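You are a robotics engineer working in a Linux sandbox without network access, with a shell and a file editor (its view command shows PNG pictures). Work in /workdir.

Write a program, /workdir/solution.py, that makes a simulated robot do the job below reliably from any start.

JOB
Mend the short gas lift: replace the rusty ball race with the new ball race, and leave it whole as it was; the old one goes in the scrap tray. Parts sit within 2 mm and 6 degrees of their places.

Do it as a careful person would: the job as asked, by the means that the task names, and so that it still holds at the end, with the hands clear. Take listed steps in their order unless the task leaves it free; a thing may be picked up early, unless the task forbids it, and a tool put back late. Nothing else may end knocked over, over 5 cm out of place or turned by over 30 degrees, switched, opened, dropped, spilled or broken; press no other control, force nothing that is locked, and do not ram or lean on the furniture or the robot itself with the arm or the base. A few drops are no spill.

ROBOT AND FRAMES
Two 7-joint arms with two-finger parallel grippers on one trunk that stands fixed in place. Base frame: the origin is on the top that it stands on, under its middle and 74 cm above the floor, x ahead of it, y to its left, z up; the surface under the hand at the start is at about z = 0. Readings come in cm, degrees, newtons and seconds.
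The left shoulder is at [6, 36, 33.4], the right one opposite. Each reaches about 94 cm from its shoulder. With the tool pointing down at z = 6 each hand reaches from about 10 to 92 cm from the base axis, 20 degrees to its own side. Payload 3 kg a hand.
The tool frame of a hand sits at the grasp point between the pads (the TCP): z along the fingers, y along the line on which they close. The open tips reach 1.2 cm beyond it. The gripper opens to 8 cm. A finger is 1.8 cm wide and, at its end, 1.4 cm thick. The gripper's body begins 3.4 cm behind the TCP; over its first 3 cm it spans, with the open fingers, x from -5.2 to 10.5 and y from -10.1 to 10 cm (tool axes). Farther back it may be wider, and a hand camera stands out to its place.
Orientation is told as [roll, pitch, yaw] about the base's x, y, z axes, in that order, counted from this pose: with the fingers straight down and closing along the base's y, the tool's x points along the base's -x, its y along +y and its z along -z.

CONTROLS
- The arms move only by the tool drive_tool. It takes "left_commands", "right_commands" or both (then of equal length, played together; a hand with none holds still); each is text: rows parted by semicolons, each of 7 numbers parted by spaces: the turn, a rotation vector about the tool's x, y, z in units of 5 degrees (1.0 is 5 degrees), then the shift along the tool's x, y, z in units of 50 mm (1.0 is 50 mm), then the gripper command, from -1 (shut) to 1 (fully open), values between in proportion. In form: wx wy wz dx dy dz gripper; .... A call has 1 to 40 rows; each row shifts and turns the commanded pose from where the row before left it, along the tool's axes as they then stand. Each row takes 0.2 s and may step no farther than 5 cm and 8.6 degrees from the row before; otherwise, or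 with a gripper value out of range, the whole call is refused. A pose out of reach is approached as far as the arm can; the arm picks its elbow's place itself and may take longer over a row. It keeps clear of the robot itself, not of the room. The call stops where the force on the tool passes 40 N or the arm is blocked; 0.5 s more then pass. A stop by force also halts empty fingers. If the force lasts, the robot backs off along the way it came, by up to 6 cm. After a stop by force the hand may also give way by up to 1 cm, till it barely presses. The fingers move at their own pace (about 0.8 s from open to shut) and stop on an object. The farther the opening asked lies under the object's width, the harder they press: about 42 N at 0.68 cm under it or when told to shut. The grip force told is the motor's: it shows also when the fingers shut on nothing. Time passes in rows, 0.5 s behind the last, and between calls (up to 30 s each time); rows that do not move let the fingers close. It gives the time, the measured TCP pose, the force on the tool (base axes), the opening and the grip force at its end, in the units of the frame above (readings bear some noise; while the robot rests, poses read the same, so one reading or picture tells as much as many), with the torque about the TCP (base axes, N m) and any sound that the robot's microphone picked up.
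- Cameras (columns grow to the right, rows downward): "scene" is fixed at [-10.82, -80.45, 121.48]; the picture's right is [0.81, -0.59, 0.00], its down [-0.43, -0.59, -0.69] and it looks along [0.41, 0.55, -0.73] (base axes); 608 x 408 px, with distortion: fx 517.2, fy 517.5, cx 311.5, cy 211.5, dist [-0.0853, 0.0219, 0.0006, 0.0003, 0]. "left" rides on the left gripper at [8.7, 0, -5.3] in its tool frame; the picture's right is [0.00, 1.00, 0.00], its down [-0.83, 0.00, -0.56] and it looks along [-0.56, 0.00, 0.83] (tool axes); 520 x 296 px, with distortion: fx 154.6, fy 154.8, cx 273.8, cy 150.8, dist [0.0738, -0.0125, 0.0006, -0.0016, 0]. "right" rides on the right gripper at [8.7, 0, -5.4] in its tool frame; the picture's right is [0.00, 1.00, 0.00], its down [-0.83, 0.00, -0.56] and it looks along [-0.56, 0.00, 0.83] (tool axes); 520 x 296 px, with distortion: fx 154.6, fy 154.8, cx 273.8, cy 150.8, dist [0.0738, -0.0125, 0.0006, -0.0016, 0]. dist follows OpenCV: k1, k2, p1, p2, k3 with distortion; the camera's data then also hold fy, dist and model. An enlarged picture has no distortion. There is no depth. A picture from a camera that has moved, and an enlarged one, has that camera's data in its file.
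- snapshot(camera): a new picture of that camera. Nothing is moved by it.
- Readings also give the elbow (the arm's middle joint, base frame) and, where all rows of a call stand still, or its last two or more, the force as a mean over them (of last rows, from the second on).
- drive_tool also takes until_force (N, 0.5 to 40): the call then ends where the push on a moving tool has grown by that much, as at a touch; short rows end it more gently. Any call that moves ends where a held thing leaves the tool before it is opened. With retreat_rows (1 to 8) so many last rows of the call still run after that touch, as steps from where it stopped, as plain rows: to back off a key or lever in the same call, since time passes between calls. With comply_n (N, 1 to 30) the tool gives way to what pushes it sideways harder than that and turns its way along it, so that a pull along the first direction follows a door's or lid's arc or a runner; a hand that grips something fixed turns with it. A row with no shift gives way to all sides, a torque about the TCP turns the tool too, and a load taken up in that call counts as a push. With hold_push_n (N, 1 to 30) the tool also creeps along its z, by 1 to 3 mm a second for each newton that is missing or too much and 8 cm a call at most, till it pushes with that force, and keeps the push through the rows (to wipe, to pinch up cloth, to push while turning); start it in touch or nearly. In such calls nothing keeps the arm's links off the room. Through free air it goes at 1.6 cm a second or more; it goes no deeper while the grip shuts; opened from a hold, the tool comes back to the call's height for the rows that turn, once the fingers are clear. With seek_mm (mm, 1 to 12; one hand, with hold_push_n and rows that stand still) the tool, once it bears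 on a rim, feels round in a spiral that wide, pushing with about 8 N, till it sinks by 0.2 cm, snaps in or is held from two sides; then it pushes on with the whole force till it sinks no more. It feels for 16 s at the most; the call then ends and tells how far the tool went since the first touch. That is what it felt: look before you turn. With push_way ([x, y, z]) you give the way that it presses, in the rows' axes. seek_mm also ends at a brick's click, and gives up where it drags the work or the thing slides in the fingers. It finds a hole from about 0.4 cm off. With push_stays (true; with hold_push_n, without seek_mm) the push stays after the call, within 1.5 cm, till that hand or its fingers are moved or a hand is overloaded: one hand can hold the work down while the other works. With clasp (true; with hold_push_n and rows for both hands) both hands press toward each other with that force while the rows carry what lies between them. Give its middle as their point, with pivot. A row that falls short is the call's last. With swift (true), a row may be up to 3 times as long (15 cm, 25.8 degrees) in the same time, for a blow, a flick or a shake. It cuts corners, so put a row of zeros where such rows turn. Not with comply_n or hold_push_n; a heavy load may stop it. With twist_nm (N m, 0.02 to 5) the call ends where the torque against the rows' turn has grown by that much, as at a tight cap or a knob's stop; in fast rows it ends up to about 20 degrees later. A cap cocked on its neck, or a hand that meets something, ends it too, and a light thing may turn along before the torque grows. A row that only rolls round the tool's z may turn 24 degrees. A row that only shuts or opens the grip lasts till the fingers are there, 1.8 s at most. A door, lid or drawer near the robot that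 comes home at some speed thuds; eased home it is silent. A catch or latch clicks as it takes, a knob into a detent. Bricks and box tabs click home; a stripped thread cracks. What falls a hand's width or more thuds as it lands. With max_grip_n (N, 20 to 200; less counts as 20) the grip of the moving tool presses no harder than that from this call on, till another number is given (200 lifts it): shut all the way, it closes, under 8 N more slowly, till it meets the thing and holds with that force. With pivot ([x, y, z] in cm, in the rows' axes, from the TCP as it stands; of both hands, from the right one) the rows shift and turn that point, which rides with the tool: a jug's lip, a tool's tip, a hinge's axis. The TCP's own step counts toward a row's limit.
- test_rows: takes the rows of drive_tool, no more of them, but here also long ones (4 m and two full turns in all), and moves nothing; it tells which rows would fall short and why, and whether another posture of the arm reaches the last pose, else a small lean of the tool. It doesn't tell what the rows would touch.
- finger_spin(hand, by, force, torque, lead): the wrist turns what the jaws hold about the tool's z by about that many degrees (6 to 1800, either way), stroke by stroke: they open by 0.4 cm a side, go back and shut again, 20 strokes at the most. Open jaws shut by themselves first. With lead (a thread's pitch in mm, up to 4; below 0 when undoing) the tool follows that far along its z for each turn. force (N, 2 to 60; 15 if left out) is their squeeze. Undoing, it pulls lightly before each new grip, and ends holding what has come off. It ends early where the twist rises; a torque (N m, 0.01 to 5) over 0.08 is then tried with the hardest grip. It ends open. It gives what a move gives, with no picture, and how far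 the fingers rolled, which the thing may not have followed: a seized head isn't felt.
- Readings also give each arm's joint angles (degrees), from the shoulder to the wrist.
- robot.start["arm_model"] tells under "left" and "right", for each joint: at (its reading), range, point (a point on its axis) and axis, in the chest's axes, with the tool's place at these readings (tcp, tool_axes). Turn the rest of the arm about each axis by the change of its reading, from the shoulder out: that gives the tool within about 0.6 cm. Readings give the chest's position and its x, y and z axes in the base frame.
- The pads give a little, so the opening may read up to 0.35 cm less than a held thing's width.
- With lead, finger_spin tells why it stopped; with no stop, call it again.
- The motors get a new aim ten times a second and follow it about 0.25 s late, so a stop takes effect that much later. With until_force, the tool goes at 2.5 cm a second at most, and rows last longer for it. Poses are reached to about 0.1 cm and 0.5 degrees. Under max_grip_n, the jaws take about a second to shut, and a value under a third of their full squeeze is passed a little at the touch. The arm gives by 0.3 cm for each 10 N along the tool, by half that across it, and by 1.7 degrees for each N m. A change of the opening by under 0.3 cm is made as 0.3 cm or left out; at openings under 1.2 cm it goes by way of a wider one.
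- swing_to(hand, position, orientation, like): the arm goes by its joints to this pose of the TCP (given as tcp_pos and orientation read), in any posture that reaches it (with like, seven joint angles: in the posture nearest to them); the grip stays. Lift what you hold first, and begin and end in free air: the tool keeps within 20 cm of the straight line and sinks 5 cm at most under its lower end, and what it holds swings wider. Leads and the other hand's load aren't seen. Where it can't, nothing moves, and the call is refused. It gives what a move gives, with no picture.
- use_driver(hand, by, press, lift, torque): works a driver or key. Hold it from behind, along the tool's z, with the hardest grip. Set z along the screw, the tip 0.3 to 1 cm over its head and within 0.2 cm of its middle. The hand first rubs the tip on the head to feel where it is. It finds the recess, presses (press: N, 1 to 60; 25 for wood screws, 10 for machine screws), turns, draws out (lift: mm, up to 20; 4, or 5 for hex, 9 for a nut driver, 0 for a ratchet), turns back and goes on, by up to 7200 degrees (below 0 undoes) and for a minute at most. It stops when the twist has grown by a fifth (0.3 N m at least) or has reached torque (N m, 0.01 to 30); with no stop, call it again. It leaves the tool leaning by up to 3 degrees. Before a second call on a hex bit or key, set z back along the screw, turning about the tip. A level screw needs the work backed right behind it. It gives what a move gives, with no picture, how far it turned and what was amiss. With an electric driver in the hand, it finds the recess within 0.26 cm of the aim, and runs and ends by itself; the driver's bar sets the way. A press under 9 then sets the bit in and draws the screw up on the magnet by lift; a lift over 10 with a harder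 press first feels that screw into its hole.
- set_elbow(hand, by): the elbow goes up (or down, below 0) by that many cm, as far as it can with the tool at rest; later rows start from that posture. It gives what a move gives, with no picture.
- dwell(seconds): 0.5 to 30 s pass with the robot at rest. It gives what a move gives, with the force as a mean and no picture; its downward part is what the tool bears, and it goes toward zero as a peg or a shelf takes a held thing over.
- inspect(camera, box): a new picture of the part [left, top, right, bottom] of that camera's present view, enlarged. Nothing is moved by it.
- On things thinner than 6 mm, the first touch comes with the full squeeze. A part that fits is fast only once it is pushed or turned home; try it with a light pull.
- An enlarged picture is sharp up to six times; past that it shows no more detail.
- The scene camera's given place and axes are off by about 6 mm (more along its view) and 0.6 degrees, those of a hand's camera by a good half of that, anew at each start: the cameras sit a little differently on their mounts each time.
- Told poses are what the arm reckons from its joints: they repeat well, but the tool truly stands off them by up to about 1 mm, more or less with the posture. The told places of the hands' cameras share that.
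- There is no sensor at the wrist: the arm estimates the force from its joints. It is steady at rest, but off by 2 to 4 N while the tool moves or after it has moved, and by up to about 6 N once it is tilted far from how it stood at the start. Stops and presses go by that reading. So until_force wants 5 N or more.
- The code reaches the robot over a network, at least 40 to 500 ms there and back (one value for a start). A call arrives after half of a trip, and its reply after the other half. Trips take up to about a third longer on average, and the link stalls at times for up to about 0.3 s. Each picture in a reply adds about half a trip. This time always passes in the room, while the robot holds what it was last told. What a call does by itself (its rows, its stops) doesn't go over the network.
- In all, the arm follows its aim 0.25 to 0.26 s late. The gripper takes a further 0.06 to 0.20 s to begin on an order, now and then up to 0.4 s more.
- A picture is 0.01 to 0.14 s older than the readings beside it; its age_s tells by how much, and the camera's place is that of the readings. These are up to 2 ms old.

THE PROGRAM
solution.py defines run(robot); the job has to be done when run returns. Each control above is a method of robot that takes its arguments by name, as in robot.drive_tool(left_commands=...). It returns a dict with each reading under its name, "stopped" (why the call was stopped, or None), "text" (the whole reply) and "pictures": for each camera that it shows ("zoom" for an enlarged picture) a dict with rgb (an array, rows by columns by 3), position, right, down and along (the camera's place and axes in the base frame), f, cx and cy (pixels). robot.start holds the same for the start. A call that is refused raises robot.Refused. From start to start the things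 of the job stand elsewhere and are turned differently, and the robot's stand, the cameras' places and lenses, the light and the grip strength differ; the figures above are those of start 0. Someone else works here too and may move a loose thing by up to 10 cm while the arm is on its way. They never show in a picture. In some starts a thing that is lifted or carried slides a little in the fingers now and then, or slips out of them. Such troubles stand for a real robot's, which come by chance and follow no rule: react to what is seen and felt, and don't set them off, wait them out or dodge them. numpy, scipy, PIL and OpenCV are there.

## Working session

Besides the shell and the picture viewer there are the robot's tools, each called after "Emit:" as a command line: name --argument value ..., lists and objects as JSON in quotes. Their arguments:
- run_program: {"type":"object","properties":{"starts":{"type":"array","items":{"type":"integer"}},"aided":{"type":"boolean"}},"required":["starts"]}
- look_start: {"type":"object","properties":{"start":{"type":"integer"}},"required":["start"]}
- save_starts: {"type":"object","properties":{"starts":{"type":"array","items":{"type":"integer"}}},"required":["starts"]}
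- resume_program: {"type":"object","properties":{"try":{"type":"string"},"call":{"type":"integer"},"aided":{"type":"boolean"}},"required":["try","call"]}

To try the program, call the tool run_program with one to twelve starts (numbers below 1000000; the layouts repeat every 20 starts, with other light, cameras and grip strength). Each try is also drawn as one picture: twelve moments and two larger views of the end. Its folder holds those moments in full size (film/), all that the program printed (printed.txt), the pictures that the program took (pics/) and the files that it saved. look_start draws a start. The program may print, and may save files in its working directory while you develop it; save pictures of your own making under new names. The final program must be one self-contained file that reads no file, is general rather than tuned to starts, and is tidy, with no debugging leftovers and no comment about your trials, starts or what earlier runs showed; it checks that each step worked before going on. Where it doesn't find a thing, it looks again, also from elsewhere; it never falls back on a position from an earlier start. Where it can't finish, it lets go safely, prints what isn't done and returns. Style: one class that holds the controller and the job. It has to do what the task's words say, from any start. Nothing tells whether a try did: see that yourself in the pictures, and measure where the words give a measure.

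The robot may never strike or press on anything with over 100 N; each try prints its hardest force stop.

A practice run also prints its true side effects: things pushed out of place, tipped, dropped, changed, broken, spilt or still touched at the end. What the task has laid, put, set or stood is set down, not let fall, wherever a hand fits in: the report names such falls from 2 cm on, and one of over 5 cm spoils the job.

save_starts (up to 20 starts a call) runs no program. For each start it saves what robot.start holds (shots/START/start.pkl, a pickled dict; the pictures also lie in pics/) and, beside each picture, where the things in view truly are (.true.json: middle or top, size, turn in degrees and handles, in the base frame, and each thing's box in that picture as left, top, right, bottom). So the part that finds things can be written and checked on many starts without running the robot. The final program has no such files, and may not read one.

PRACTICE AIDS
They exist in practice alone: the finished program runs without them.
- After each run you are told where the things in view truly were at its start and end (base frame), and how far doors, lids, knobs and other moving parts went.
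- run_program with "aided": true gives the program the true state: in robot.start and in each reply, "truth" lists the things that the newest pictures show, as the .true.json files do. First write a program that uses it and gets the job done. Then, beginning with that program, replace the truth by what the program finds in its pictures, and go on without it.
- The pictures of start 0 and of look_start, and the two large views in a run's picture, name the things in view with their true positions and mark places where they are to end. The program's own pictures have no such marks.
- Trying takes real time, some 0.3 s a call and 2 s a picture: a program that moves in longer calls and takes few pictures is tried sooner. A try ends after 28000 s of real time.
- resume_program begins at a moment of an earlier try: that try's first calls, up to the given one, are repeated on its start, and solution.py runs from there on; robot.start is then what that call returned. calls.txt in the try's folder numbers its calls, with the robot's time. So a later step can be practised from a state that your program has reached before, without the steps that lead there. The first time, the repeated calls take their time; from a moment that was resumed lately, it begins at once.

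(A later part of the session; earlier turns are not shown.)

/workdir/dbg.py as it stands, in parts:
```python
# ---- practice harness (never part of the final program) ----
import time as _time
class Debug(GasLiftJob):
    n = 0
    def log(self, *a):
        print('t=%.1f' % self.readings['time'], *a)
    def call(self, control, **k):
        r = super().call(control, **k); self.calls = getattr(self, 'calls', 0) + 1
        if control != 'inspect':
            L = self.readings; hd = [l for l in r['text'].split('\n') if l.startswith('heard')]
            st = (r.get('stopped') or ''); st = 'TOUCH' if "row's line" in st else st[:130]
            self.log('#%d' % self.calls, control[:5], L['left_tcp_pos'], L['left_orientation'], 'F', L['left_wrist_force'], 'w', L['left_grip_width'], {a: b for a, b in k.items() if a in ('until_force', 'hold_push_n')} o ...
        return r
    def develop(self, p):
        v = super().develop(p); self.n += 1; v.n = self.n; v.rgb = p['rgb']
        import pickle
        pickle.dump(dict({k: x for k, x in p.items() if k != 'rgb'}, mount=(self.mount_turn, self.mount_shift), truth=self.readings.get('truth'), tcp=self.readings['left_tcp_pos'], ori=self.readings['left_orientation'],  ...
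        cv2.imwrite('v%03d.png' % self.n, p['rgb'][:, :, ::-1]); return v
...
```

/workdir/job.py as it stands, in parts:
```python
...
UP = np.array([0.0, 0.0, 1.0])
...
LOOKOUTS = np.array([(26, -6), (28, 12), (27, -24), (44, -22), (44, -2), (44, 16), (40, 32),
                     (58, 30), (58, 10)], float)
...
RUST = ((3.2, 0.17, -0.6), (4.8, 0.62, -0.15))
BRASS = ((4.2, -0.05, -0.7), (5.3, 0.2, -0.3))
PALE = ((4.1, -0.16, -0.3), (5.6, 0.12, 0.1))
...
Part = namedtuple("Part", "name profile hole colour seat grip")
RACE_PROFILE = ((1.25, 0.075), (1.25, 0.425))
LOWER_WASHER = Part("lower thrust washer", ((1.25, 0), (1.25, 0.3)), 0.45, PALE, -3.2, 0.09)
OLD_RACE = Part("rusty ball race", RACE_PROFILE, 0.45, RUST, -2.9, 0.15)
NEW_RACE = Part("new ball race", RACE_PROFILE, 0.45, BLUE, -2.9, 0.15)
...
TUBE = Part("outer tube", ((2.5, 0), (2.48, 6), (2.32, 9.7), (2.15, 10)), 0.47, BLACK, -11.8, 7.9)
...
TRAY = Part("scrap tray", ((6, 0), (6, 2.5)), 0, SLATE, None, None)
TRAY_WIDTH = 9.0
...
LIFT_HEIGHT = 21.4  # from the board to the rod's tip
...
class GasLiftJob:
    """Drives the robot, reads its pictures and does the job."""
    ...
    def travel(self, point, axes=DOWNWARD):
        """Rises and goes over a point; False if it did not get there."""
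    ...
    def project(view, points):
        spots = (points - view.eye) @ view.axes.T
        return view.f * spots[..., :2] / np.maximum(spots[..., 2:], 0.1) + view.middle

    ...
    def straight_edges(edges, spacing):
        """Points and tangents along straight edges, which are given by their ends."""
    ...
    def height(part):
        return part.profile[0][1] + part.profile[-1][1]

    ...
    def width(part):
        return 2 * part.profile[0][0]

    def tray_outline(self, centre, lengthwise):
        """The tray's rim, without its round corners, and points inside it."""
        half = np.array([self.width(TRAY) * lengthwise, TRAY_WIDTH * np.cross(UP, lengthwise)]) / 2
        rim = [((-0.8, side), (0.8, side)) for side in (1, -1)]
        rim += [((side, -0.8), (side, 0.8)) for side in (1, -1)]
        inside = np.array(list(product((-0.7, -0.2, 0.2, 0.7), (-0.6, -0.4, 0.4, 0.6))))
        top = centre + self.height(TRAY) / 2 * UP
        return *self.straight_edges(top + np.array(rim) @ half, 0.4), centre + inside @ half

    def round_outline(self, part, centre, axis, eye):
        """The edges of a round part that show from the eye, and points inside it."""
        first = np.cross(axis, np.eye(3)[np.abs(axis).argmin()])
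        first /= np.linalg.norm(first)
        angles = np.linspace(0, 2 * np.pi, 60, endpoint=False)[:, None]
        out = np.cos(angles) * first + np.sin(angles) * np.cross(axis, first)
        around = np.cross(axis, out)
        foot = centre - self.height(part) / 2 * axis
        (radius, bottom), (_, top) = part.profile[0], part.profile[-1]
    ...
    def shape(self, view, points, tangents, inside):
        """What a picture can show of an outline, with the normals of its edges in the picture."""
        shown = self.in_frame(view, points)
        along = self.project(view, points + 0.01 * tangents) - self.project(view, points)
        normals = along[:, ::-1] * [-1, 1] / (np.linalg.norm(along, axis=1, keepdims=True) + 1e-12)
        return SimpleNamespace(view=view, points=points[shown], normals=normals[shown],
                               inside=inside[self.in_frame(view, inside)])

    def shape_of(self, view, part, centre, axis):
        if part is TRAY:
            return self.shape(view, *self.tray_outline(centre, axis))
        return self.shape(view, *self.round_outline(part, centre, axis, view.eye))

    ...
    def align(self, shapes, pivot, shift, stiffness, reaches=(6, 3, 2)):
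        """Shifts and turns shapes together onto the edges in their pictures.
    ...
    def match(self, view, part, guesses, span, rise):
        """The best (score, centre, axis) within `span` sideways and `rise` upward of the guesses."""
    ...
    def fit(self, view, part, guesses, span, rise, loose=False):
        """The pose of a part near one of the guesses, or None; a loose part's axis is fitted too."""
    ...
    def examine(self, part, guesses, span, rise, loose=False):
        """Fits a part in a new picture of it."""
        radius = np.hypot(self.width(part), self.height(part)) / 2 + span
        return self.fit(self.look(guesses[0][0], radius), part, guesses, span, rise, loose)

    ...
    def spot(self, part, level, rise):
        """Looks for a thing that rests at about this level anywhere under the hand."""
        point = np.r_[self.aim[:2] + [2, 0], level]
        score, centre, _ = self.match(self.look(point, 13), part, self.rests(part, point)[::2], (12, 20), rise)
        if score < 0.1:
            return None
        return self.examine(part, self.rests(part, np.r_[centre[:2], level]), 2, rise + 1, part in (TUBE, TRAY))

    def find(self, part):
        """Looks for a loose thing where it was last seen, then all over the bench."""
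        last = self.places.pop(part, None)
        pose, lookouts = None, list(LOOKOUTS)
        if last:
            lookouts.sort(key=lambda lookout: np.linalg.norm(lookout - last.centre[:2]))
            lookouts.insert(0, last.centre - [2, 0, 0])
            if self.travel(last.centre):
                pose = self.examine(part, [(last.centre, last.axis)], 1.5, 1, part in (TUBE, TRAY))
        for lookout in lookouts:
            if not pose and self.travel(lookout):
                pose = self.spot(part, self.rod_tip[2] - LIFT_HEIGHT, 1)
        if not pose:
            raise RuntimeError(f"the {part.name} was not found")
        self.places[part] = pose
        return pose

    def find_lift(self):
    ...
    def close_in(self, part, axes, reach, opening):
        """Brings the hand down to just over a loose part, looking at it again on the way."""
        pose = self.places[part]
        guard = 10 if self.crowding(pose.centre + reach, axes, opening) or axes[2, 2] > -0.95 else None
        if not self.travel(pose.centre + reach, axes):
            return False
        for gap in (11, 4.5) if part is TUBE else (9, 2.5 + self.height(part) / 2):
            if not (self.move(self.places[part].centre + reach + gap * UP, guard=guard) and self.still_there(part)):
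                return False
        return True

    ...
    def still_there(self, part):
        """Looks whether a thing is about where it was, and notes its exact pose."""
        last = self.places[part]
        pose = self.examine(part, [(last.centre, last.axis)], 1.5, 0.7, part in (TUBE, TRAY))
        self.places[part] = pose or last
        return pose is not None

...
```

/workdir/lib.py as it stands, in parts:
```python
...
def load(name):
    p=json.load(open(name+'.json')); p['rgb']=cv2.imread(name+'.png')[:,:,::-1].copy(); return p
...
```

```bash
cd /workdir && python3 - <<'EOF'
s=open('dbg.py').read()
s=s.replace("""        r = super().call(control, **k); self.calls""","""        try: r = super().call(control, **k)
        except self.robot.Refused as e:
            self.log('REFUSED', control, np.round(k.get('position', 0), 1), np.round(k.get('orientation', 0)), e); raise
        self.calls""")
s=s.replace("""'w', L['left_grip_width'], {a""","""'w', L['left_grip_width'], 'q', *np.round(L['left_joint angles']).astype(int), {a""")
s=s.replace("import time as _time","import time as _time\nnp.set_printoptions(suppress=True)")
open('dbg.py','w').write(s)
EOF
cat > tr.py <<'EOF'
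"""Fits the tray's dimensions to stored pictures."""
import glob,pickle,numpy as np,cv2,job as J,sys
from scipy.spatial.transform import Rotation
class R: start=pickle.load(open('shots/8/start.pkl','rb'))
j=J.GasLiftJob(R)
def view(f):
    p=pickle.load(open(f+'.pkl','rb')); p['rgb']=cv2.imread(f+'.png')[:,:,::-1].copy(); j.mount_turn,j.mount_shift=p['mount']; return j.develop(p),p
def draw(v,p,pts,scale=1.5):
    im=cv2.resize(p['rgb'][:,:,::-1].copy(),None,fx=scale,fy=scale,interpolation=cv2.INTER_CUBIC)
    for u in j.project(v,pts): cv2.circle(im,tuple(np.round((u+0.5)*scale-0.5).astype(int).tolist()),1,(0,255,0),-1)
    return im
if __name__=='__main__':
    ims=[]
    for f in ['029_start8/v034','029_start8/v036','029_start2/v033','029_start2/v035']:
        v,p=view('runs/'+f); t=[t for t in p['truth'] if t['name']=='scrap tray'][0]; print({k:t[k] for k in t if k!='box'})
        c=np.array(t['centre'])+[.08,0,-.05]; a=np.radians(-8 if 'start8' in f else 90); ax=np.array([np.cos(a),np.sin(a),0]); ay=np.cross(J.UP,ax)
        E=[]
        for z in (0.9,3.4):
            for s in (1,-1):
                E+= [[np.r_[c[:2],z]+s*6*ax+k*3.5*ay for k in (1,-1)],[np.r_[c[:2],z]+s*4.5*ay+k*5*ax for k in (1,-1)]]
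        ims.append(draw(v,p,j.straight_edges(E,0.4)[0]))
    cv2.imwrite('v/m1.png',np.vstack([np.hstack(ims[:2]),np.hstack(ims[2:])]))
EOF
python3 tr.py
```

```text
{'name': 'scrap tray', 'centre': [26.8, 0.0, 2.2], 'size': [12.0, 9.0, 2.5], 'yaw': -8.0, 'tilt': 0, 'foot_top_z': [0.9, 3.4]}
{'name': 'scrap tray', 'centre': [26.8, 0.0, 2.2], 'size': [12.0, 9.0, 2.5], 'yaw': -8.0, 'tilt': 0, 'foot_top_z': [0.9, 3.4]}
{'name': 'scrap tray', 'centre': [35.0, 0.0, 2.2], 'size': [12.0, 9.0, 2.5], 'yaw': -90.0, 'tilt': 0, 'foot_top_z': [0.9, 3.4]}
{'name': 'scrap tray', 'centre': [35.0, 0.0, 2.2], 'size': [12.0, 9.0, 2.5], 'yaw': -90.0, 'tilt': 0, 'foot_top_z': [0.9, 3.4]}
```

View /workdir/v/m1.png

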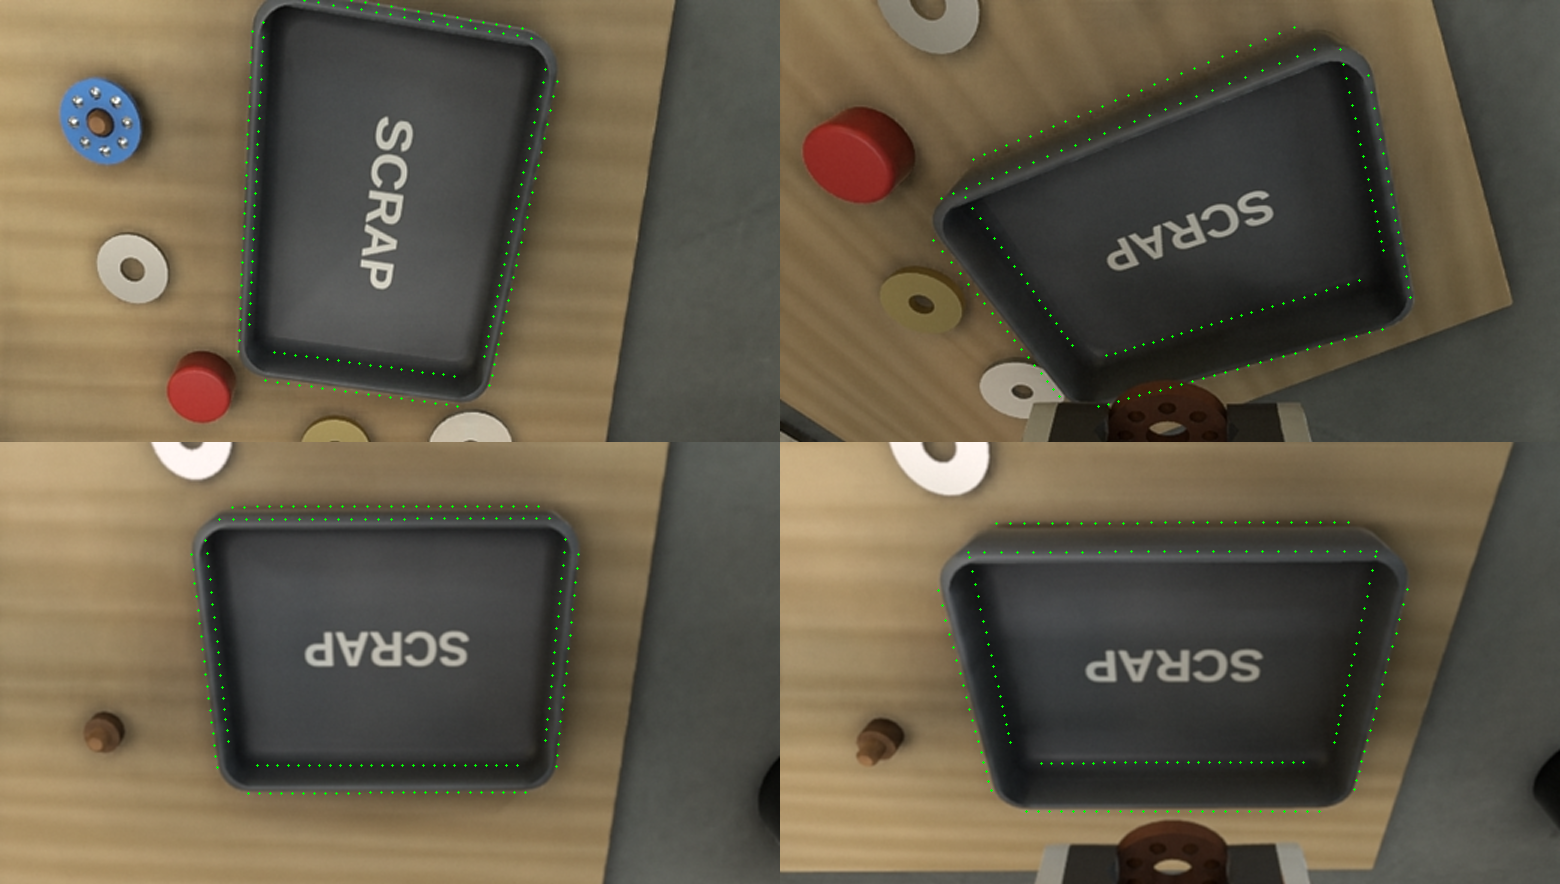

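```bash
cd /workdir && python3 - <<'EOF'
s=open('job.py').read()
def rep(a,b):
    global s
    assert s.count(a)==1,(a,s.count(a)); s=s.replace(a,b)
def between(start,end,new):
    global s
    i=s.index(start); j=s.index(end,i); s=s[:i]+new+s[j:]
between('    def tray_outline','    def round_outline','''    def tray_outline(self, centre, lengthwise, eye):
        """Each tray wall's rim or foot, whichever lies outmost from the eye, and points inside."""
        half = np.array([self.width(TRAY) * lengthwise, TRAY_WIDTH * np.cross(UP, lengthwise)]) / 2
        edges = []
        for out, along in (half, -half, half[::-1], -half[::-1]):
            inward = -out / np.linalg.norm(out)
            levels = (centre + out + 0.1 * inward + 1.1 * UP, centre + out + 0.33 * inward - 1.15 * UP)
            middle = min(levels, key=lambda point: inward @ (point - eye) / (eye - point)[2])
            edges.append((middle - 0.75 * along, middle + 0.75 * along))
        inside = np.array(list(product((-0.7, -0.2, 0.2, 0.7), (-0.6, -0.4, 0.4, 0.6))))
        return *self.straight_edges(edges, 0.4), centre + inside @ half

''')
rep("self.tray_outline(centre, axis))","self.tray_outline(centre, axis, view.eye))")
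rep("BRASS = ((4.2, -0.05, -0.7), (5.3, 0.2, -0.3))","BRASS = ((4.2, -0.05, -0.7), (5.6, 0.2, -0.25))")
rep('''OLD_RACE = Part("rusty ball race", RACE_PROFILE,''','''OLD_RACE = Part("rusty ball race", ((1.25, 0.075), (1.25, 0.4), (1.22, 0.425)),''')
open('job.py','w').write(s)
EOF
cat > t9.py <<'EOF'
"""Refits things in stored pictures, from the true place plus noise."""
import re,sys,glob,numpy as np,job as J
from tr import j,view,draw
P={p.name:p for p in J.WORN+[J.NEW_RACE,J.TRAY]}
want=sys.argv[1]; rng=np.random.default_rng(0)
for d in sorted(sum([glob.glob('runs/'+g) for g in sys.argv[2:]],[])):
    for l in open(d+'/printed.txt'):
        m=re.search(r'fit (v\d+) '+want,l)
        if not m: continue
        v,p=view(d+'/'+m[1]); part=P[want]
        name=want.replace('upper ','').replace('lower ','')
        c=sorted([t for t in p['truth'] if t['name']==name],key=lambda t:np.linalg.norm(np.array(t['centre'])-p['tcp']))
        if not c: continue
        t=c[0]; a=np.radians(t['yaw']+3); ax=np.array([np.cos(a),np.sin(a),0]) if part is J.TRAY else J.UP
        on=t['centre'][2]>10
        sc,ce,_=j.match(v,part,[(t['centre']+rng.normal(0,.05,3),ax)],0.3 if on else 1.5,0.3 if on else 1)
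        r=j.fit(v,part,[(t['centre']+rng.normal(0,.05,3),ax)],0.3 if on else 1.5,0.3 if on else 1,part in (J.TRAY,))
        print(d[5:],m[1],np.round(p['tcp']),'score %.2f'%sc,*(('met %.2f col %.2f'%(r.met,r.coloured),(r.centre-t['centre']).round(2),r.axis.round(2)) if r else ['NOFIT']))
EOF
python3 t9.py "scrap tray" '029_*'; python3 t9.py "rusty ball race" '029_*';  python3 t9.py "end washer" '029_*'
```

```text
029_start14 v010 [26. -6. 26.] score 0.69 met 0.84 col 1.00 [ 1.01  0.32 -1.17] [-0.1  -0.99 -0.06]
029_start14 v033 [33.  4. 27.] score 0.66 met 0.94 col 1.00 [ 0.25 -0.14 -0.67] [-0.13 -0.99  0.01]
029_start14 v035 [33.  4. 10.] score 0.59 met 0.80 col 1.00 [ 0.46 -0.03 -0.13] [-0.11 -0.99 -0.02]
029_start14 v036 [33.  4.  6.] score 0.41 met 0.69 col 0.88 [-0.57  0.17  0.19] [-0.14 -0.99  0.05]
029_start14 v038 [33.  4. 27.] score 0.65 met 0.80 col 1.00 [ 0.44 -0.1  -0.89] [-0.12 -0.99 -0.02]
029_start14 v040 [31.  4. 26.] score 0.62 met 0.66 col 1.00 [ 0.64 -0.14 -0.88] [-0.12 -0.99  0.03]
029_start14 v079 [33.  4. 26.] score 0.66 met 0.99 col 1.00 [ 0.45 -0.13 -0.94] [-0.13 -0.99 -0.01]
029_start2 v010 [26. -6. 26.] score 0.71 met 0.85 col 1.00 [-0.77 -0.3   0.98] [ 0.01 -1.   -0.  ]
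029_start2 v033 [35.  0. 27.] score 0.69 met 0.89 col 1.00 [ 0.52 -0.03 -1.06] [-0.   -1.    0.02]
029_start2 v035 [35. -0. 10.] score 0.63 met 0.86 col 1.00 [ 0.69  0.02 -0.39] [ 0.01 -1.   -0.01]
029_start2 v036 [36. -0.  6.] score 0.44 met 0.69 col 0.88 [-0.38  0.04  0.1 ] [ 0.   -1.    0.01]
029_start2 v038 [35.  0. 26.] score 0.67 met 0.99 col 1.00 [ 0.28 -0.01 -0.84] [-0.   -1.    0.01]
029_start2 v081 [35.  0. 26.] score 0.69 met 0.71 col 1.00 [ 0.4  -0.01 -0.76] [ 0.01 -1.    0.09]
029_start8 v010 [26. -6. 26.] score 0.64 met 0.91 col 1.00 [ 0.32  0.2  -0.96] [ 0.99 -0.14  0.03]
029_start8 v034 [27.  0. 27.] score 0.66 met 0.96 col 1.00 [ 0.3  -0.05 -1.06] [ 0.99 -0.14  0.03]
029_start8 v036 [27. -0. 10.] score 0.58 met 0.61 col 1.00 [ 0.1   0.74 -0.3 ] [ 0.99 -0.14  0.09]
029_start8 v037 [27.  1.  5.] score 0.38 met 0.59 col 0.69 [ 0.03 -0.21  0.12] [ 1.   -0.1  -0.02]
029_start8 v039 [ 44. -22.  37.] score 0.00 NOFIT
029_start8 v041 [58. 10. 27.] score 0.00 NOFIT
029_start8 v043 [40. 32. 27.] score 0.00 NOFIT
029_start14 v028 [ 32. -12.  27.] score 0.33 met 0.69 col 0.83 [-0.16 -0.02  0.17] [-0. -0.  1.]
029_start14 v031 [ 32. -12.  26.] score 0.30 met 0.69 col 0.83 [-0.15 -0.03  0.18] [-0. -0.  1.]
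029_start14 v037 [33.  4. 27.] score 0.63 met 0.87 col 1.00 [-0.01 -0.05  0.27] [-0.  0.  1.]
029_start14 v078 [33.  4. 26.] score 0.68 met 0.87 col 1.00 [ 0.03 -0.04  0.22] [-0.  0.  1.]
029_start2 v028 [ 32. -22.  27.] score 0.33 met 0.63 col 0.83 [-0.04  0.06  0.11] [-0.  0.  1.]
029_start2 v031 [ 32. -22.  26.] score 0.33 met 0.62 col 0.86 [-0.06  0.07  0.14] [-0.  0.  1.]
029_start2 v037 [35.  0. 26.] score 0.65 met 0.79 col 1.00 [-0.03  0.01  0.27] [-0. -0.  1.]
029_start2 v080 [35.  0. 26.] score 0.63 met 0.81 col 1.00 [-0.05 -0.01  0.28] [-0. -0.  1.]
029_start8 v028 [ 32. -22.  27.] score 0.31 met 0.69 col 0.83 [-0.16  0.07  0.13] [-0.  0.  1.]
029_start8 v029 [ 32. -22.  27.] score 0.27 met 0.66 col 0.83 [-0.17  0.06  0.12] [-0.  0.  1.]
029_start8 v032 [ 32. -22.  26.] score 0.31 met 0.69 col 0.83 [-0.16  0.05  0.14] [-0.  0.  1.]
029_start14 v012 [ 32. -12.  27.] score 0.49 met 0.90 col 0.86 [-0.01 -0.05  0.  ] [-0.  0.  1.]
029_start14 v015 [ 32. -12.  26.] score 0.48 met 0.88 col 0.86 [-0.01 -0.07 -0.04] [-0.  0.  1.]
029_start14 v018 [31. 17.  7.] score 0.69 met 0.96 col 1.00 [ 0.06 -0.06 -0.02] [-0.  0.  1.]
029_start14 v066 [31. 16. 27.] score 0.73 met 0.91 col 1.00 [ 0.23 -0.06 -0.09] [-0.  0.  1.]
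029_start14 v068 [32. 16. 11.] score 0.69 met 0.93 col 1.00 [ 0.09 -0.08 -0.02] [-0.  0.  1.]
029_start14 v069 [31. 16.  5.] score 0.66 met 0.98 col 1.00 [ 0.03 -0.09 -0.02] [-0.  0.  1.]
029_start14 v070 [ 32. -12.  27.] score 0.57 met 0.81 col 1.00 [-0.04 -0.01 -0.03] [-0.  0.  1.]
029_start14 v071 [ 32. -12.  26.] score 0.51 met 0.89 col 0.89 [ 0.01 -0.11 -0.04] [-0.  0.  1.]
029_start2 v012 [ 32. -22.  27.] score 0.56 met 0.88 col 0.89 [ 0.09 -0.01 -0.04] [-0.  0.  1.]
029_start2 v015 [ 32. -22.  26.] score 0.56 met 0.88 col 0.92 [ 0.1  -0.01 -0.06] [-0.  0.  1.]
029_start2 v018 [23.  2.  7.] score 0.64 met 0.96 col 1.00 [ 0.13  0.06 -0.06] [0. 0. 1.]
029_start2 v064 [23.  1. 26.] score 0.82 met 0.84 col 1.00 [ 0.13  0.05 -0.12] [-0.  0.  1.]
029_start2 v066 [21.  1. 26.] score 0.81 met 0.88 col 1.00 [ 0.14  0.03 -0.04] [-0.  0.  1.]
029_start2 v068 [26. -6. 26.] score 0.83 met 0.87 col 1.00 [ 0.13  0.04 -0.04] [-0. -0.  1.]
029_start2 v070 [23.  1. 11.] score 0.69 met 0.94 col 1.00 [ 0.12  0.05 -0.04] [-0.  0.  1.]
029_start2 v071 [23.  1.  5.] score 0.67 met 0.96 col 1.00 [ 0.11  0.06 -0.  ] [0. 0. 1.]
029_start2 v072 [ 32. -22.  27.] score 0.59 met 0.82 col 1.00 [ 0.1   0.05 -0.09] [-0.  0.  1.]
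029_start2 v073 [ 32. -22.  26.] score 0.55 met 0.84 col 0.89 [ 0.06  0.02 -0.05] [-0.  0.  1.]
029_start8 v012 [ 32. -22.  27.] score 0.54 met 0.84 col 0.92 [-0.01  0.04 -0.04] [-0.  0.  1.]
029_start8 v015 [ 32. -22.  26.] score 0.53 met 0.84 col 0.89 [ 0.02  0.08 -0.08] [-0.  0.  1.]
029_start8 v018 [36. -2.  7.] score 0.72 met 0.97 col 1.00 [ 0.05 -0.   -0.04] [-0.  0.  1.]
```

```bash
cd /workdir && cat > t10.py <<'EOF'
import re,sys,glob,numpy as np,job as J
from itertools import product
from tr import j,view,draw
UP=J.UP; V=[]
for d in sorted(glob.glob('runs/029_*')):
    for l in open(d+'/printed.txt'):
        m=re.search(r' fit (v\d+) scrap tray',l)
        if m:
            v,p=view(d+'/'+m[1]); t=[t for t in p['truth'] if t['name']=='scrap tray'][0]; a=np.radians(t['yaw']); V.append((v,np.array(t['centre'])+[.05,0,-.07],np.array([np.cos(a),np.sin(a),0])))
def outline(centre,lengthwise,eye,ri,rz,fi,fz):
    half=np.array([12*lengthwise,9*np.cross(UP,lengthwise)])/2; edges=[]
    for out,along in (half,-half,half[::-1],-half[::-1]):
        inward=-out/np.linalg.norm(out)
        lv=(centre+out+ri*inward+rz*UP,centre+out+fi*inward-fz*UP)
        mid=min(lv,key=lambda p:inward@(p-eye)/(eye-p)[2]); edges.append((mid-.75*along,mid+.75*along))
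    return *j.straight_edges(edges,0.4),centre[None]
for ri,rz,fi,fz in product((0.05,0.1,0.15,0.2),(1.0,1.2),(0.25,0.4,0.55),(1.2,)):
    R=[]
    for v,c,ax in V:
        sh=j.shape(v,*outline(c,ax,v.eye,ri,rz,fi,fz)); turn,shift,met=j.align([sh],c,np.zeros(3),np.r_[0,0,100,100,100,.3]); R.append((met,*shift[:2]))
    R=np.array(R); print(ri,rz,fi,fz,'met mean %.2f min %.2f'%(R[:,0].mean(),R[:,0].min()),'rms',np.sqrt((R[:,1:]**2).mean(0)).round(2))
EOF
python3 t10.py
```

```text
0.05 1.0 0.25 1.2 met mean 0.71 min 0.49 rms [0.14 0.12]
0.05 1.0 0.4 1.2 met mean 0.67 min 0.41 rms [0.13 0.12]
0.05 1.0 0.55 1.2 met mean 0.64 min 0.34 rms [0.16 0.13]
0.05 1.2 0.25 1.2 met mean 0.70 min 0.46 rms [0.13 0.08]
0.05 1.2 0.4 1.2 met mean 0.74 min 0.50 rms [0.13 0.07]
0.05 1.2 0.55 1.2 met mean 0.69 min 0.50 rms [0.08 0.11]
0.1 1.0 0.25 1.2 met mean 0.77 min 0.46 rms [0.12 0.09]
0.1 1.0 0.4 1.2 met mean 0.73 min 0.46 rms [0.12 0.1 ]
0.1 1.0 0.55 1.2 met mean 0.76 min 0.25 rms [0.18 0.12]
0.1 1.2 0.25 1.2 met mean 0.73 min 0.50 rms [0.14 0.1 ]
0.1 1.2 0.4 1.2 met mean 0.72 min 0.51 rms [0.11 0.09]
0.1 1.2 0.55 1.2 met mean 0.67 min 0.45 rms [0.1  0.11]
0.15 1.0 0.25 1.2 met mean 0.72 min 0.33 rms [0.11 0.1 ]
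0.15 1.0 0.4 1.2 met mean 0.68 min 0.44 rms [0.11 0.11]
0.15 1.0 0.55 1.2 met mean 0.69 min 0.24 rms [0.19 0.12]
0.15 1.2 0.25 1.2 met mean 0.80 min 0.55 rms [0.14 0.09]
0.15 1.2 0.4 1.2 met mean 0.78 min 0.44 rms [0.1  0.08]
0.15 1.2 0.55 1.2 met mean 0.79 min 0.41 rms [0.11 0.11]
0.2 1.0 0.25 1.2 met mean 0.72 min 0.39 rms [0.11 0.12]
0.2 1.0 0.4 1.2 met mean 0.71 min 0.44 rms [0.11 0.11]
0.2 1.0 0.55 1.2 met mean 0.73 min 0.23 rms [0.18 0.13]
0.2 1.2 0.25 1.2 met mean 0.66 min 0.39 rms [0.11 0.07]
0.2 1.2 0.4 1.2 met mean 0.61 min 0.41 rms [0.1  0.08]
0.2 1.2 0.55 1.2 met mean 0.56 min 0.33 rms [0.12 0.09]
```

```bash
cd /workdir && python3 - <<'EOF'
s=open('job.py').read()
def rep(a,b):
    global s
    assert s.count(a)==1,(a,s.count(a)); s=s.replace(a,b)
rep("centre + out + 0.1 * inward + 1.1 * UP, centre + out + 0.33 * inward - 1.15 * UP","centre + out + 0.15 * inward + 1.2 * UP, centre + out + 0.3 * inward - 1.2 * UP")
rep('''        last = self.places.pop(part, None)
        pose, lookouts = None, list(LOOKOUTS)
        if last:
            lookouts.sort(key=lambda lookout: np.linalg.norm(lookout - last.centre[:2]))
            lookouts.insert(0, last.centre - [2, 0, 0])
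            if self.travel(last.centre):
                pose = self.examine(part, [(last.centre, last.axis)], 1.5, 1, part in (TUBE, TRAY))
        for lookout in lookouts:
            if not pose and self.travel(lookout):
                pose = self.spot(part, self.rod_tip[2] - LIFT_HEIGHT, 1)
        if not pose:
            raise RuntimeError(f"the {part.name} was not found")
        self.places[part] = pose
        return pose
''','''        lookouts = LOOKOUTS
        if part in self.places:
            last = self.places[part].centre[:2]
            if self.travel(last) and self.still_there(part):
                return self.places[part]
            lookouts = [last - [2, 0], *sorted(LOOKOUTS, key=lambda lookout: np.linalg.norm(lookout - last))]
        for lookout in lookouts:
            pose = self.travel(lookout) and self.spot(part, self.rod_tip[2] - LIFT_HEIGHT, 1)
            if pose:
                self.places[part] = pose
                return pose
        raise RuntimeError(f"the {part.name} was not found")
''')
rep('''        last = self.places[part]
        pose = self.examine(part, [(last.centre, last.axis)], 1.5, 0.7, part in (TUBE, TRAY))
''','''        last, large = self.places[part], part in (TUBE, TRAY)
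        pose = self.examine(part, [(last.centre, last.axis)], 1.5, 2 if large else 1, large)
''')
rep("for gap in (11, 4.5) if part is TUBE else (9, 2.5 + self.height(part) / 2):","for gap in {TUBE: (11, 4.5), TRAY: (11,)}.get(part, (9, 2.5 + self.height(part) / 2)):")
open('job.py','w').write(s)
EOF
cat job.py dbg.py > solution.py
cat > lg.sh <<'EOF'
#!/bin/bash
# lg.sh RUN : the noteworthy lines of a run
for d in runs/$1*; do echo "== $d"; grep -v '^$' $d/printed.txt | grep -v ' fit v\| drive .* q [-0-9 ]* *\({.*}\)\? *\(TOUCH\)\? *\(heard: pop\|heard: snap\)\?$\| swing .* q [-0-9 ]*$\|is on the rod\|^Done\|nofit.*met -1.00' | cut -c1-220; done
EOF
chmod +x lg.sh
```

```text
(no output)
```

Emit:
run_program --starts '[8,1,12,6,9,19]' --aided true

```text
start 8: the program ran to its end; ended at 123 s after 100 calls; force stops 0; side effects: none; picture: runs/031_start8/film.png
truly, at the start (base frame, cm): new ball race middle [24.0, -9.0, 2.0], turned -90.0 degrees; outer tube middle [32.0, -22.0, 15.5], turned -90.0 degrees; nylon washer middle [32.0, -22.0, 20.6], turned -90.0 degrees; end washer middle [32.0, -22.0, 21.0], turned -90.0 degrees; retaining cap middle [32.0, -22.0, 22.0], turned -90.0 degrees; lift scrap top [26.8, 0.0, 1.3], turned -8.0 degrees
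truly, at the end (base frame, cm): rubber bumper middle [32.0, -22.0, 18.5], turned -90.0 degrees; thrust washer middle [32.0, -22.0, 19.3], turned -90.0 degrees; new ball race middle [24.0, -9.0, 2.0], turned -90.0 degrees; thrust washer middle [32.0, -22.0, 21.7], turned -89.0 degrees; nylon washer middle [36.5, 5.5, 1.1], turned -100.0 degrees; end washer middle [37.0, -0.1, 1.1], turned -90.0 degrees; retaining cap middle [34.4, -5.5, 1.7], turned -90.0 degrees; rusty ball race middle [32.0, -22.0, 19.7], turned -90.0 degrees; clamped gas spring middle [32.0, -22.0, 11.6], turned -90.0 degrees; gas lift kit board middle [32.0, -22.0, 1.3], turned -90.0 degrees; gas lift leaflet middle [58.3, -15.5, 13.3], turned -89.0 degrees

start 1: the program ran to its end; ended at 399 s after 276 calls; force stops 0; side effects: none; picture: runs/031_start1/film.png
truly, at the start (base frame, cm): new ball race middle [24.0, -9.0, 2.0], turned -90.0 degrees; outer tube middle [32.0, -22.0, 15.5], turned -90.0 degrees; nylon washer middle [32.0, -22.0, 20.6], turned -90.0 degrees; end washer middle [32.0, -22.0, 21.0], turned -90.0 degrees; retaining cap middle [32.0, -22.0, 22.0], turned -90.0 degrees; lift scrap top [35.0, 0.0, 1.3], turned -90.0 degrees; gas lift leaflet middle [59.5, -26.7, 13.3], turned -86.0 degrees; scrap tray middle [35.0, 0.0, 2.2], turned -90.0 degrees
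truly, at the end (base frame, cm): outer tube middle [32.1, -22.0, 15.5], turned -90.0 degrees; nylon washer middle [32.0, -22.0, 20.6], turned -56.0 degrees; end washer middle [32.0, -22.0, 21.0], turned -101.0 degrees; retaining cap middle [32.0, -22.0, 22.0], turned -90.0 degrees; rusty ball race middle [35.5, 0.0, 1.6], turned -68.0 degrees; lift scrap top [35.0, 0.0, 1.3], turned -90.0 degrees; scrap tray middle [35.0, 0.0, 2.2], turned -90.0 degrees

start 12: the program ran to its end; ended at 433 s after 316 calls; force stops 0; side effects: none; picture: runs/031_start12/film.png
truly, at the start (base frame, cm): new ball race middle [24.0, -9.0, 2.0], turned -90.0 degrees; outer tube middle [32.0, -22.0, 15.5], turned -90.0 degrees; nylon washer middle [32.0, -22.0, 20.6], turned -90.0 degrees; end washer middle [32.0, -22.0, 21.0], turned -90.0 degrees; retaining cap middle [32.0, -22.0, 22.0], turned -90.0 degrees; lift scrap top [35.0, 0.0, 1.3], turned -90.0 degrees; gas lift leaflet middle [60.1, -28.5, 13.3], turned -94.0 degrees
truly, at the end (base frame, cm): outer tube middle [32.0, -22.1, 15.5], turned 59.0 degrees; nylon washer middle [32.0, -22.0, 20.6], turned -90.0 degrees; end washer middle [32.0, -22.0, 21.0], turned -90.0 degrees; retaining cap middle [32.0, -22.0, 22.0], turned -75.0 degrees; rusty ball race middle [35.5, -0.1, 1.6], turned -89.0 degrees; lift scrap top [35.0, 0.0, 1.3], turned -90.0 degrees; scrap tray middle [35.0, 0.0, 2.2], turned -90.0 degrees

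start 6: the program ran to its end; ended at 409 s after 265 calls; force stops 0; side effects: none; picture: runs/031_start6/film.png
truly, at the start (base frame, cm): new ball race middle [24.0, -9.0, 2.0], turned -90.0 degrees; outer tube middle [32.0, -22.0, 15.5], turned -90.0 degrees; nylon washer middle [32.0, -22.0, 20.6], turned -90.0 degrees; end washer middle [32.0, -22.0, 21.0], turned -90.0 degrees; retaining cap middle [32.0, -22.0, 22.0], turned -90.0 degrees; lift scrap top [35.0, 0.0, 1.3], turned -90.0 degrees; gas lift leaflet middle [59.5, -24.6, 13.3], turned -95.0 degrees
truly, at the end (base frame, cm): outer tube middle [32.0, -22.0, 15.5], turned -90.0 degrees; nylon washer middle [32.0, -22.0, 20.6], turned -75.0 degrees; end washer middle [32.0, -22.0, 21.0], turned -90.0 degrees; retaining cap middle [32.0, -22.0, 22.0], turned -121.0 degrees; rusty ball race middle [35.5, 0.0, 1.6], turned -90.0 degrees; lift scrap top [35.0, 0.0, 1.3], turned -90.0 degrees; scrap tray middle [35.0, 0.0, 2.2], turned -90.0 degrees

start 9: the program ran to its end; ended at 349 s after 287 calls; force stops 0; side effects: none; picture: runs/031_start9/film.png
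truly, at the start (base frame, cm): new ball race middle [24.0, -9.0, 2.0], turned -90.0 degrees; outer tube middle [32.0, -22.0, 15.5], turned -90.0 degrees; nylon washer middle [32.0, -22.0, 20.6], turned -90.0 degrees; end washer middle [32.0, -22.0, 21.0], turned -90.0 degrees; retaining cap middle [32.0, -22.0, 22.0], turned -90.0 degrees; lift scrap top [35.0, 0.0, 1.3], turned -90.0 degrees; gas lift leaflet middle [60.1, -31.1, 13.3], turned -91.0 degrees; scrap tray middle [35.0, 0.0, 2.2], turned -90.0 degrees
truly, at the end (base frame, cm): outer tube middle [32.0, -22.0, 15.5], turned -90.0 degrees; rusty ball race middle [35.6, 0.0, 1.6], turned -89.0 degrees; lift scrap top [35.0, 0.0, 1.3], turned -90.0 degrees; scrap tray middle [35.0, 0.0, 2.2], turned -90.0 degrees

start 19: the program ran to its end; ended at 146 s after 117 calls; force stops 0; side effects: none; picture: runs/031_start19/film.png
truly, at the start (base frame, cm): new ball race middle [24.0, -9.0, 2.0], turned -90.0 degrees; outer tube middle [32.0, -22.0, 15.5], turned -90.0 degrees; nylon washer middle [32.0, -22.0, 20.6], turned -90.0 degrees; end washer middle [32.0, -22.0, 21.0], turned -90.0 degrees; retaining cap middle [32.0, -22.0, 22.0], turned -90.0 degrees; lift scrap top [22.2, 0.7, 1.3], turned 111.0 degrees
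truly, at the end (base frame, cm): rubber bumper middle [32.0, -22.0, 18.5], turned -90.0 degrees; thrust washer middle [32.0, -22.0, 19.3], turned -90.0 degrees; new ball race middle [24.0, -9.0, 2.0], turned -90.0 degrees; thrust washer middle [32.0, -22.0, 21.7], turned -89.0 degrees; outer tube middle [40.0, 5.5, 5.9], turned -90.0 degrees; nylon washer middle [35.0, -3.0, 1.1], turned -90.0 degrees; end washer middle [31.9, 1.5, 1.1], turned -90.0 degrees; retaining cap middle [29.9, -4.5, 1.7], turned -90.0 degrees; rusty ball race middle [32.0, -22.0, 19.7], turned -90.0 degrees; lift scrap top [22.2, 0.7, 1.3], turned 111.0 degrees; clamped gas spring middle [32.0, -22.0, 11.6], turned -90.0 degrees; gas lift leaflet middle [58.6, -31.4, 13.3], turned -91.0 degrees; gas lift kit board middle [32.0, -22.0, 1.3], turned -90.0 degrees
```

```bash
cd /workdir && ./lg.sh 031; grep -v '^$' runs/031_start8/printed.txt | cut -c1-200 | tail -32
```

```text
== runs/031_start1
t=8.6   calibrated True 0.99 [-0.29  0.39 -0.28]
t=8.6   scan v005 retaining cap 0.53 [ 32.  -21.9  22.2] [0. 0. 1.] 0.1s
t=12.2   scan v007 new ball race 0.61 [24.4 -9.2  0.9] [0. 0. 1.] 0.1s
t=12.2   scan v009 scrap tray 0.53 [35.1  0.2  1.9] [0.13 0.99 0.  ] 2.7s
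t=257.2   nofit v050 upper thrust washer score 0.38 met 0.43
t=257.2   nofit v050 lower thrust washer score 0.36 met 0.45
t=257.2   nofit v051 upper thrust washer score 0.36 met 0.44
t=257.2   nofit v051 lower thrust washer score 0.34 met 0.46
== runs/031_start12
t=8.2   calibrated True 1.0 [-0.01  0.14  0.36]
t=8.2   scan v005 retaining cap 0.54 [ 31.8 -21.9  22.2] [0. 0. 1.] 0.2s
t=10.6   scan v007 new ball race 0.63 [24.4 -9.2  1. ] [0. 0. 1.] 0.0s
t=10.6   scan v009 scrap tray 0.57 [35.1 -0.   2. ] [0.13 0.99 0.  ] 2.0s
t=237.8 #189 drive [41.56, 16.46, 21.04] [0.2, -0.2, -0.2] F [0.4, -0.2, -0.9] w 0.38 q 28 -13 1 154 0 40 29  stopped in row 4 (left hand): the held thing left the tool; the commanded pose is now the measured one
The outer tube has slipped out of the fingers.
t=247.7   scan v057 outer tube 0.51 [47.8 20.3  3.4] [0.87 0.5  0.  ] 2.9s
== runs/031_start19
t=7.4   calibrated True 0.98 [-0.19 -0.08  0.08]
t=7.4   scan v005 retaining cap 0.53 [ 31.8 -21.8  22.2] [0. 0. 1.] 0.1s
t=9.8   scan v007 new ball race 0.59 [24.3 -9.2  1. ] [0. 0. 1.] 0.1s
t=9.8   scan v009 scrap tray 0.23 [20.9 -1.3  3.1] [0.92 0.38 0.  ] 2.7s
More than the retaining cap came off the rod; putting it back.
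t=121.6   nofit v027 upper thrust washer score 0.24 met 0.45
t=121.6   nofit v027 lower thrust washer score 0.24 met 0.46
t=121.6   nofit v028 upper thrust washer score 0.23 met 0.37
t=121.6   nofit v028 lower thrust washer score 0.23 met 0.47
t=139.9   nofit v031 rusty ball race score 0.22 met 0.23
t=139.9   nofit v032 rusty ball race score 0.21 met 0.26
t=141.3   nofit v033 rusty ball race score 0.27 met 0.33
t=141.3   nofit v034 rusty ball race score 0.23 met 0.31
Stopping, as the parts on the rod could not be made out.
Not done: take the lift apart.
Not done: put the rusty race in the scrap tray.
Not done: put the lift together with the new race.
Not done: check that the rusty race is still in the tray.
== runs/031_start6
t=9.2   calibrated True 0.99 [-0.3   0.01  0.76]
t=9.2   scan v005 retaining cap 0.58 [ 32.  -21.9  22.2] [0. 0. 1.] 0.1s
t=13.3   scan v007 new ball race 0.65 [24.3 -9.2  1. ] [0. 0. 1.] 0.1s
t=13.3   scan v009 scrap tray 0.54 [35.3  0.   2. ] [0.13 0.99 0.  ] 2.5s
t=35.0 #26 swing [25.5, -1.94, 26.66] [-0.1, 0.0, 0.0] F [-2.2, 1.2, -0.1] w 0.0 q 61 -16 2 146 1 49 62  stopped (left hand): the held thing left the tool; the commanded pose is now the measured one heard: thud
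The retaining cap has slipped out of the fingers.
== runs/031_start8
t=7.6   calibrated True 0.97 [-0.24  0.04  0.23]
t=7.6   scan v005 retaining cap 0.53 [ 31.8 -21.9  22.2] [0. 0. 1.] 0.1s
t=9.9   scan v007 new ball race 0.58 [24.3 -9.   0.9] [0. 0. 1.] 0.0s
t=9.9   scan v009 scrap tray 0.44 [26.9 -0.4  1.9] [1. 0. 0.] 2.1s
t=116.8   nofit v028 rusty ball race score 0.21 met 0.26
t=116.8   nofit v029 rusty ball race score 0.22 met 0.29
t=118.2   nofit v030 rusty ball race score 0.26 met 0.34
t=118.2   nofit v031 rusty ball race score 0.26 met 0.36
Stopping, as the parts on the rod could not be made out.
Not done: take the lift apart.
Not done: put the rusty race in the scrap tray.
Not done: put the lift together with the new race.
Not done: check that the rusty race is still in the tray.
== runs/031_start9
t=7.1   calibrated True 1.0 [-0.18  0.61 -0.19]
t=7.1   scan v005 retaining cap 0.54 [ 32.  -21.8  22.2] [0. 0. 1.] 0.1s
t=9.3   scan v007 new ball race 0.59 [24.3 -9.2  1. ] [0. 0. 1.] 0.0s
t=9.3   scan v009 scrap tray 0.54 [35.3 -0.   2. ] [0.13 0.99 0.  ] 2.3s
t=207.7   scan v051 upper thrust washer 0.67 [ 20.6 -13.6   1. ] [0. 0. 1.] 0.2s
t=99.5   nofit v024 lower thrust washer score 0.19 met -1.00
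t=99.5   nofit v025 upper thrust washer score 0.19 met -1.00
t=99.5   nofit v025 rusty ball race score 0.13 met -1.00
t=99.5   nofit v025 lower thrust washer score 0.20 met -1.00
t=100.7 #81 swing [32.01, -21.91, 34.33] [-0.1, -0.1, 0.1] F [1.7, -0.4, -3.0] w 4.79 q 62 15 5 98 -1 68 67  
t=102.9 #83 swing [39.98, 14.02, 34.31] [0.0, -0.1, 0.0] F [2.4, 0.5, -2.8] w 4.79 q 34 -26 0 143 0 62 33  
t=106.5 #84 drive [40.02, 14.02, 11.68] [0.0, -0.1, 0.0] F [1.1, 0.3, -2.0] w 4.79 q 32 2 1 156 0 22 33  
t=109.2 #85 drive [40.05, 13.99, 9.09] [0.0, -0.1, 0.0] F [0.0, -0.3, -0.7] w 4.79 q 32 7 1 155 0 18 33 {'until_force': 6} TOUCH
t=110.2 #86 drive [40.06, 13.99, 9.09] [0.0, -0.1, 0.0] F [0.2, -0.2, 0.2] w 5.98 q 32 7 1 155 0 18 33  
t=111.8 #87 drive [39.97, 14.02, 13.6] [0.0, -0.1, 0.0] F [1.5, 0.3, -1.9] w 5.98 q 32 -2 1 156 0 26 33  
t=111.8   fit v027 outer tube [40.12 14.    4.9 ] [0.003 0.004 1.   ] score 0.61 met 0.84 col 1.00 ERR [ 0.02  0.   -0.1 ] tilt 0
t=113.2 #89 drive [39.96, 13.99, 15.58] [0.0, -0.1, 0.0] F [1.3, -0.2, -0.1] w 5.98 q 32 -5 1 155 0 30 33  
t=114.5 #90 drive [39.95, 14.05, 26.47] [0.0, -0.1, 0.0] F [0.9, 1.3, -1.6] w 5.98 q 31 -20 2 150 1 49 32  
t=116.8 #91 swing [31.94, -21.96, 26.4] [0.1, -0.1, 0.0] F [1.1, 0.7, -0.4] w 5.98 q 65 19 1 104 -1 58 66  
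t=116.8   nofit v028 rusty ball race score 0.21 met 0.26
t=116.8   nofit v029 rusty ball race score 0.22 met 0.29
t=118.2 #94 swing [29.95, -20.03, 26.48] [-0.1, -0.2, 0.0] F [0.7, 1.4, 0.1] w 5.98 q 65 14 2 110 -1 56 67  
t=118.2   nofit v030 rusty ball race score 0.26 met 0.34
t=118.2   nofit v031 rusty ball race score 0.26 met 0.36
t=119.7 #97 swing [34.05, -23.93, 26.41] [0.1, 0.0, 0.0] F [0.2, 1.4, 0.1] w 5.98 q 64 23 1 97 -1 60 65  
t=119.7   nofit v032 upper thrust washer score 0.12 met -1.00
t=119.7   nofit v032 rusty ball race score 0.19 met -1.00
t=119.7   nofit v032 lower thrust washer score 0.14 met -1.00
t=119.7   nofit v033 upper thrust washer score 0.11 met -1.00
t=119.7   nofit v033 rusty ball race score 0.19 met -1.00
t=119.7   nofit v033 lower thrust washer score 0.12 met -1.00
Stopping, as the parts on the rod could not be made out.
Not done: take the lift apart.
Not done: put the rusty race in the scrap tray.
Not done: put the lift together with the new race.
Not done: check that the rusty race is still in the tray.
t=122.8 #100 drive [34.02, -23.94, 43.99] [0.0, -0.1, 0.0] F [0.7, 0.3, -0.6] w 5.98 q 63 20 2 76 -1 84 65  
```

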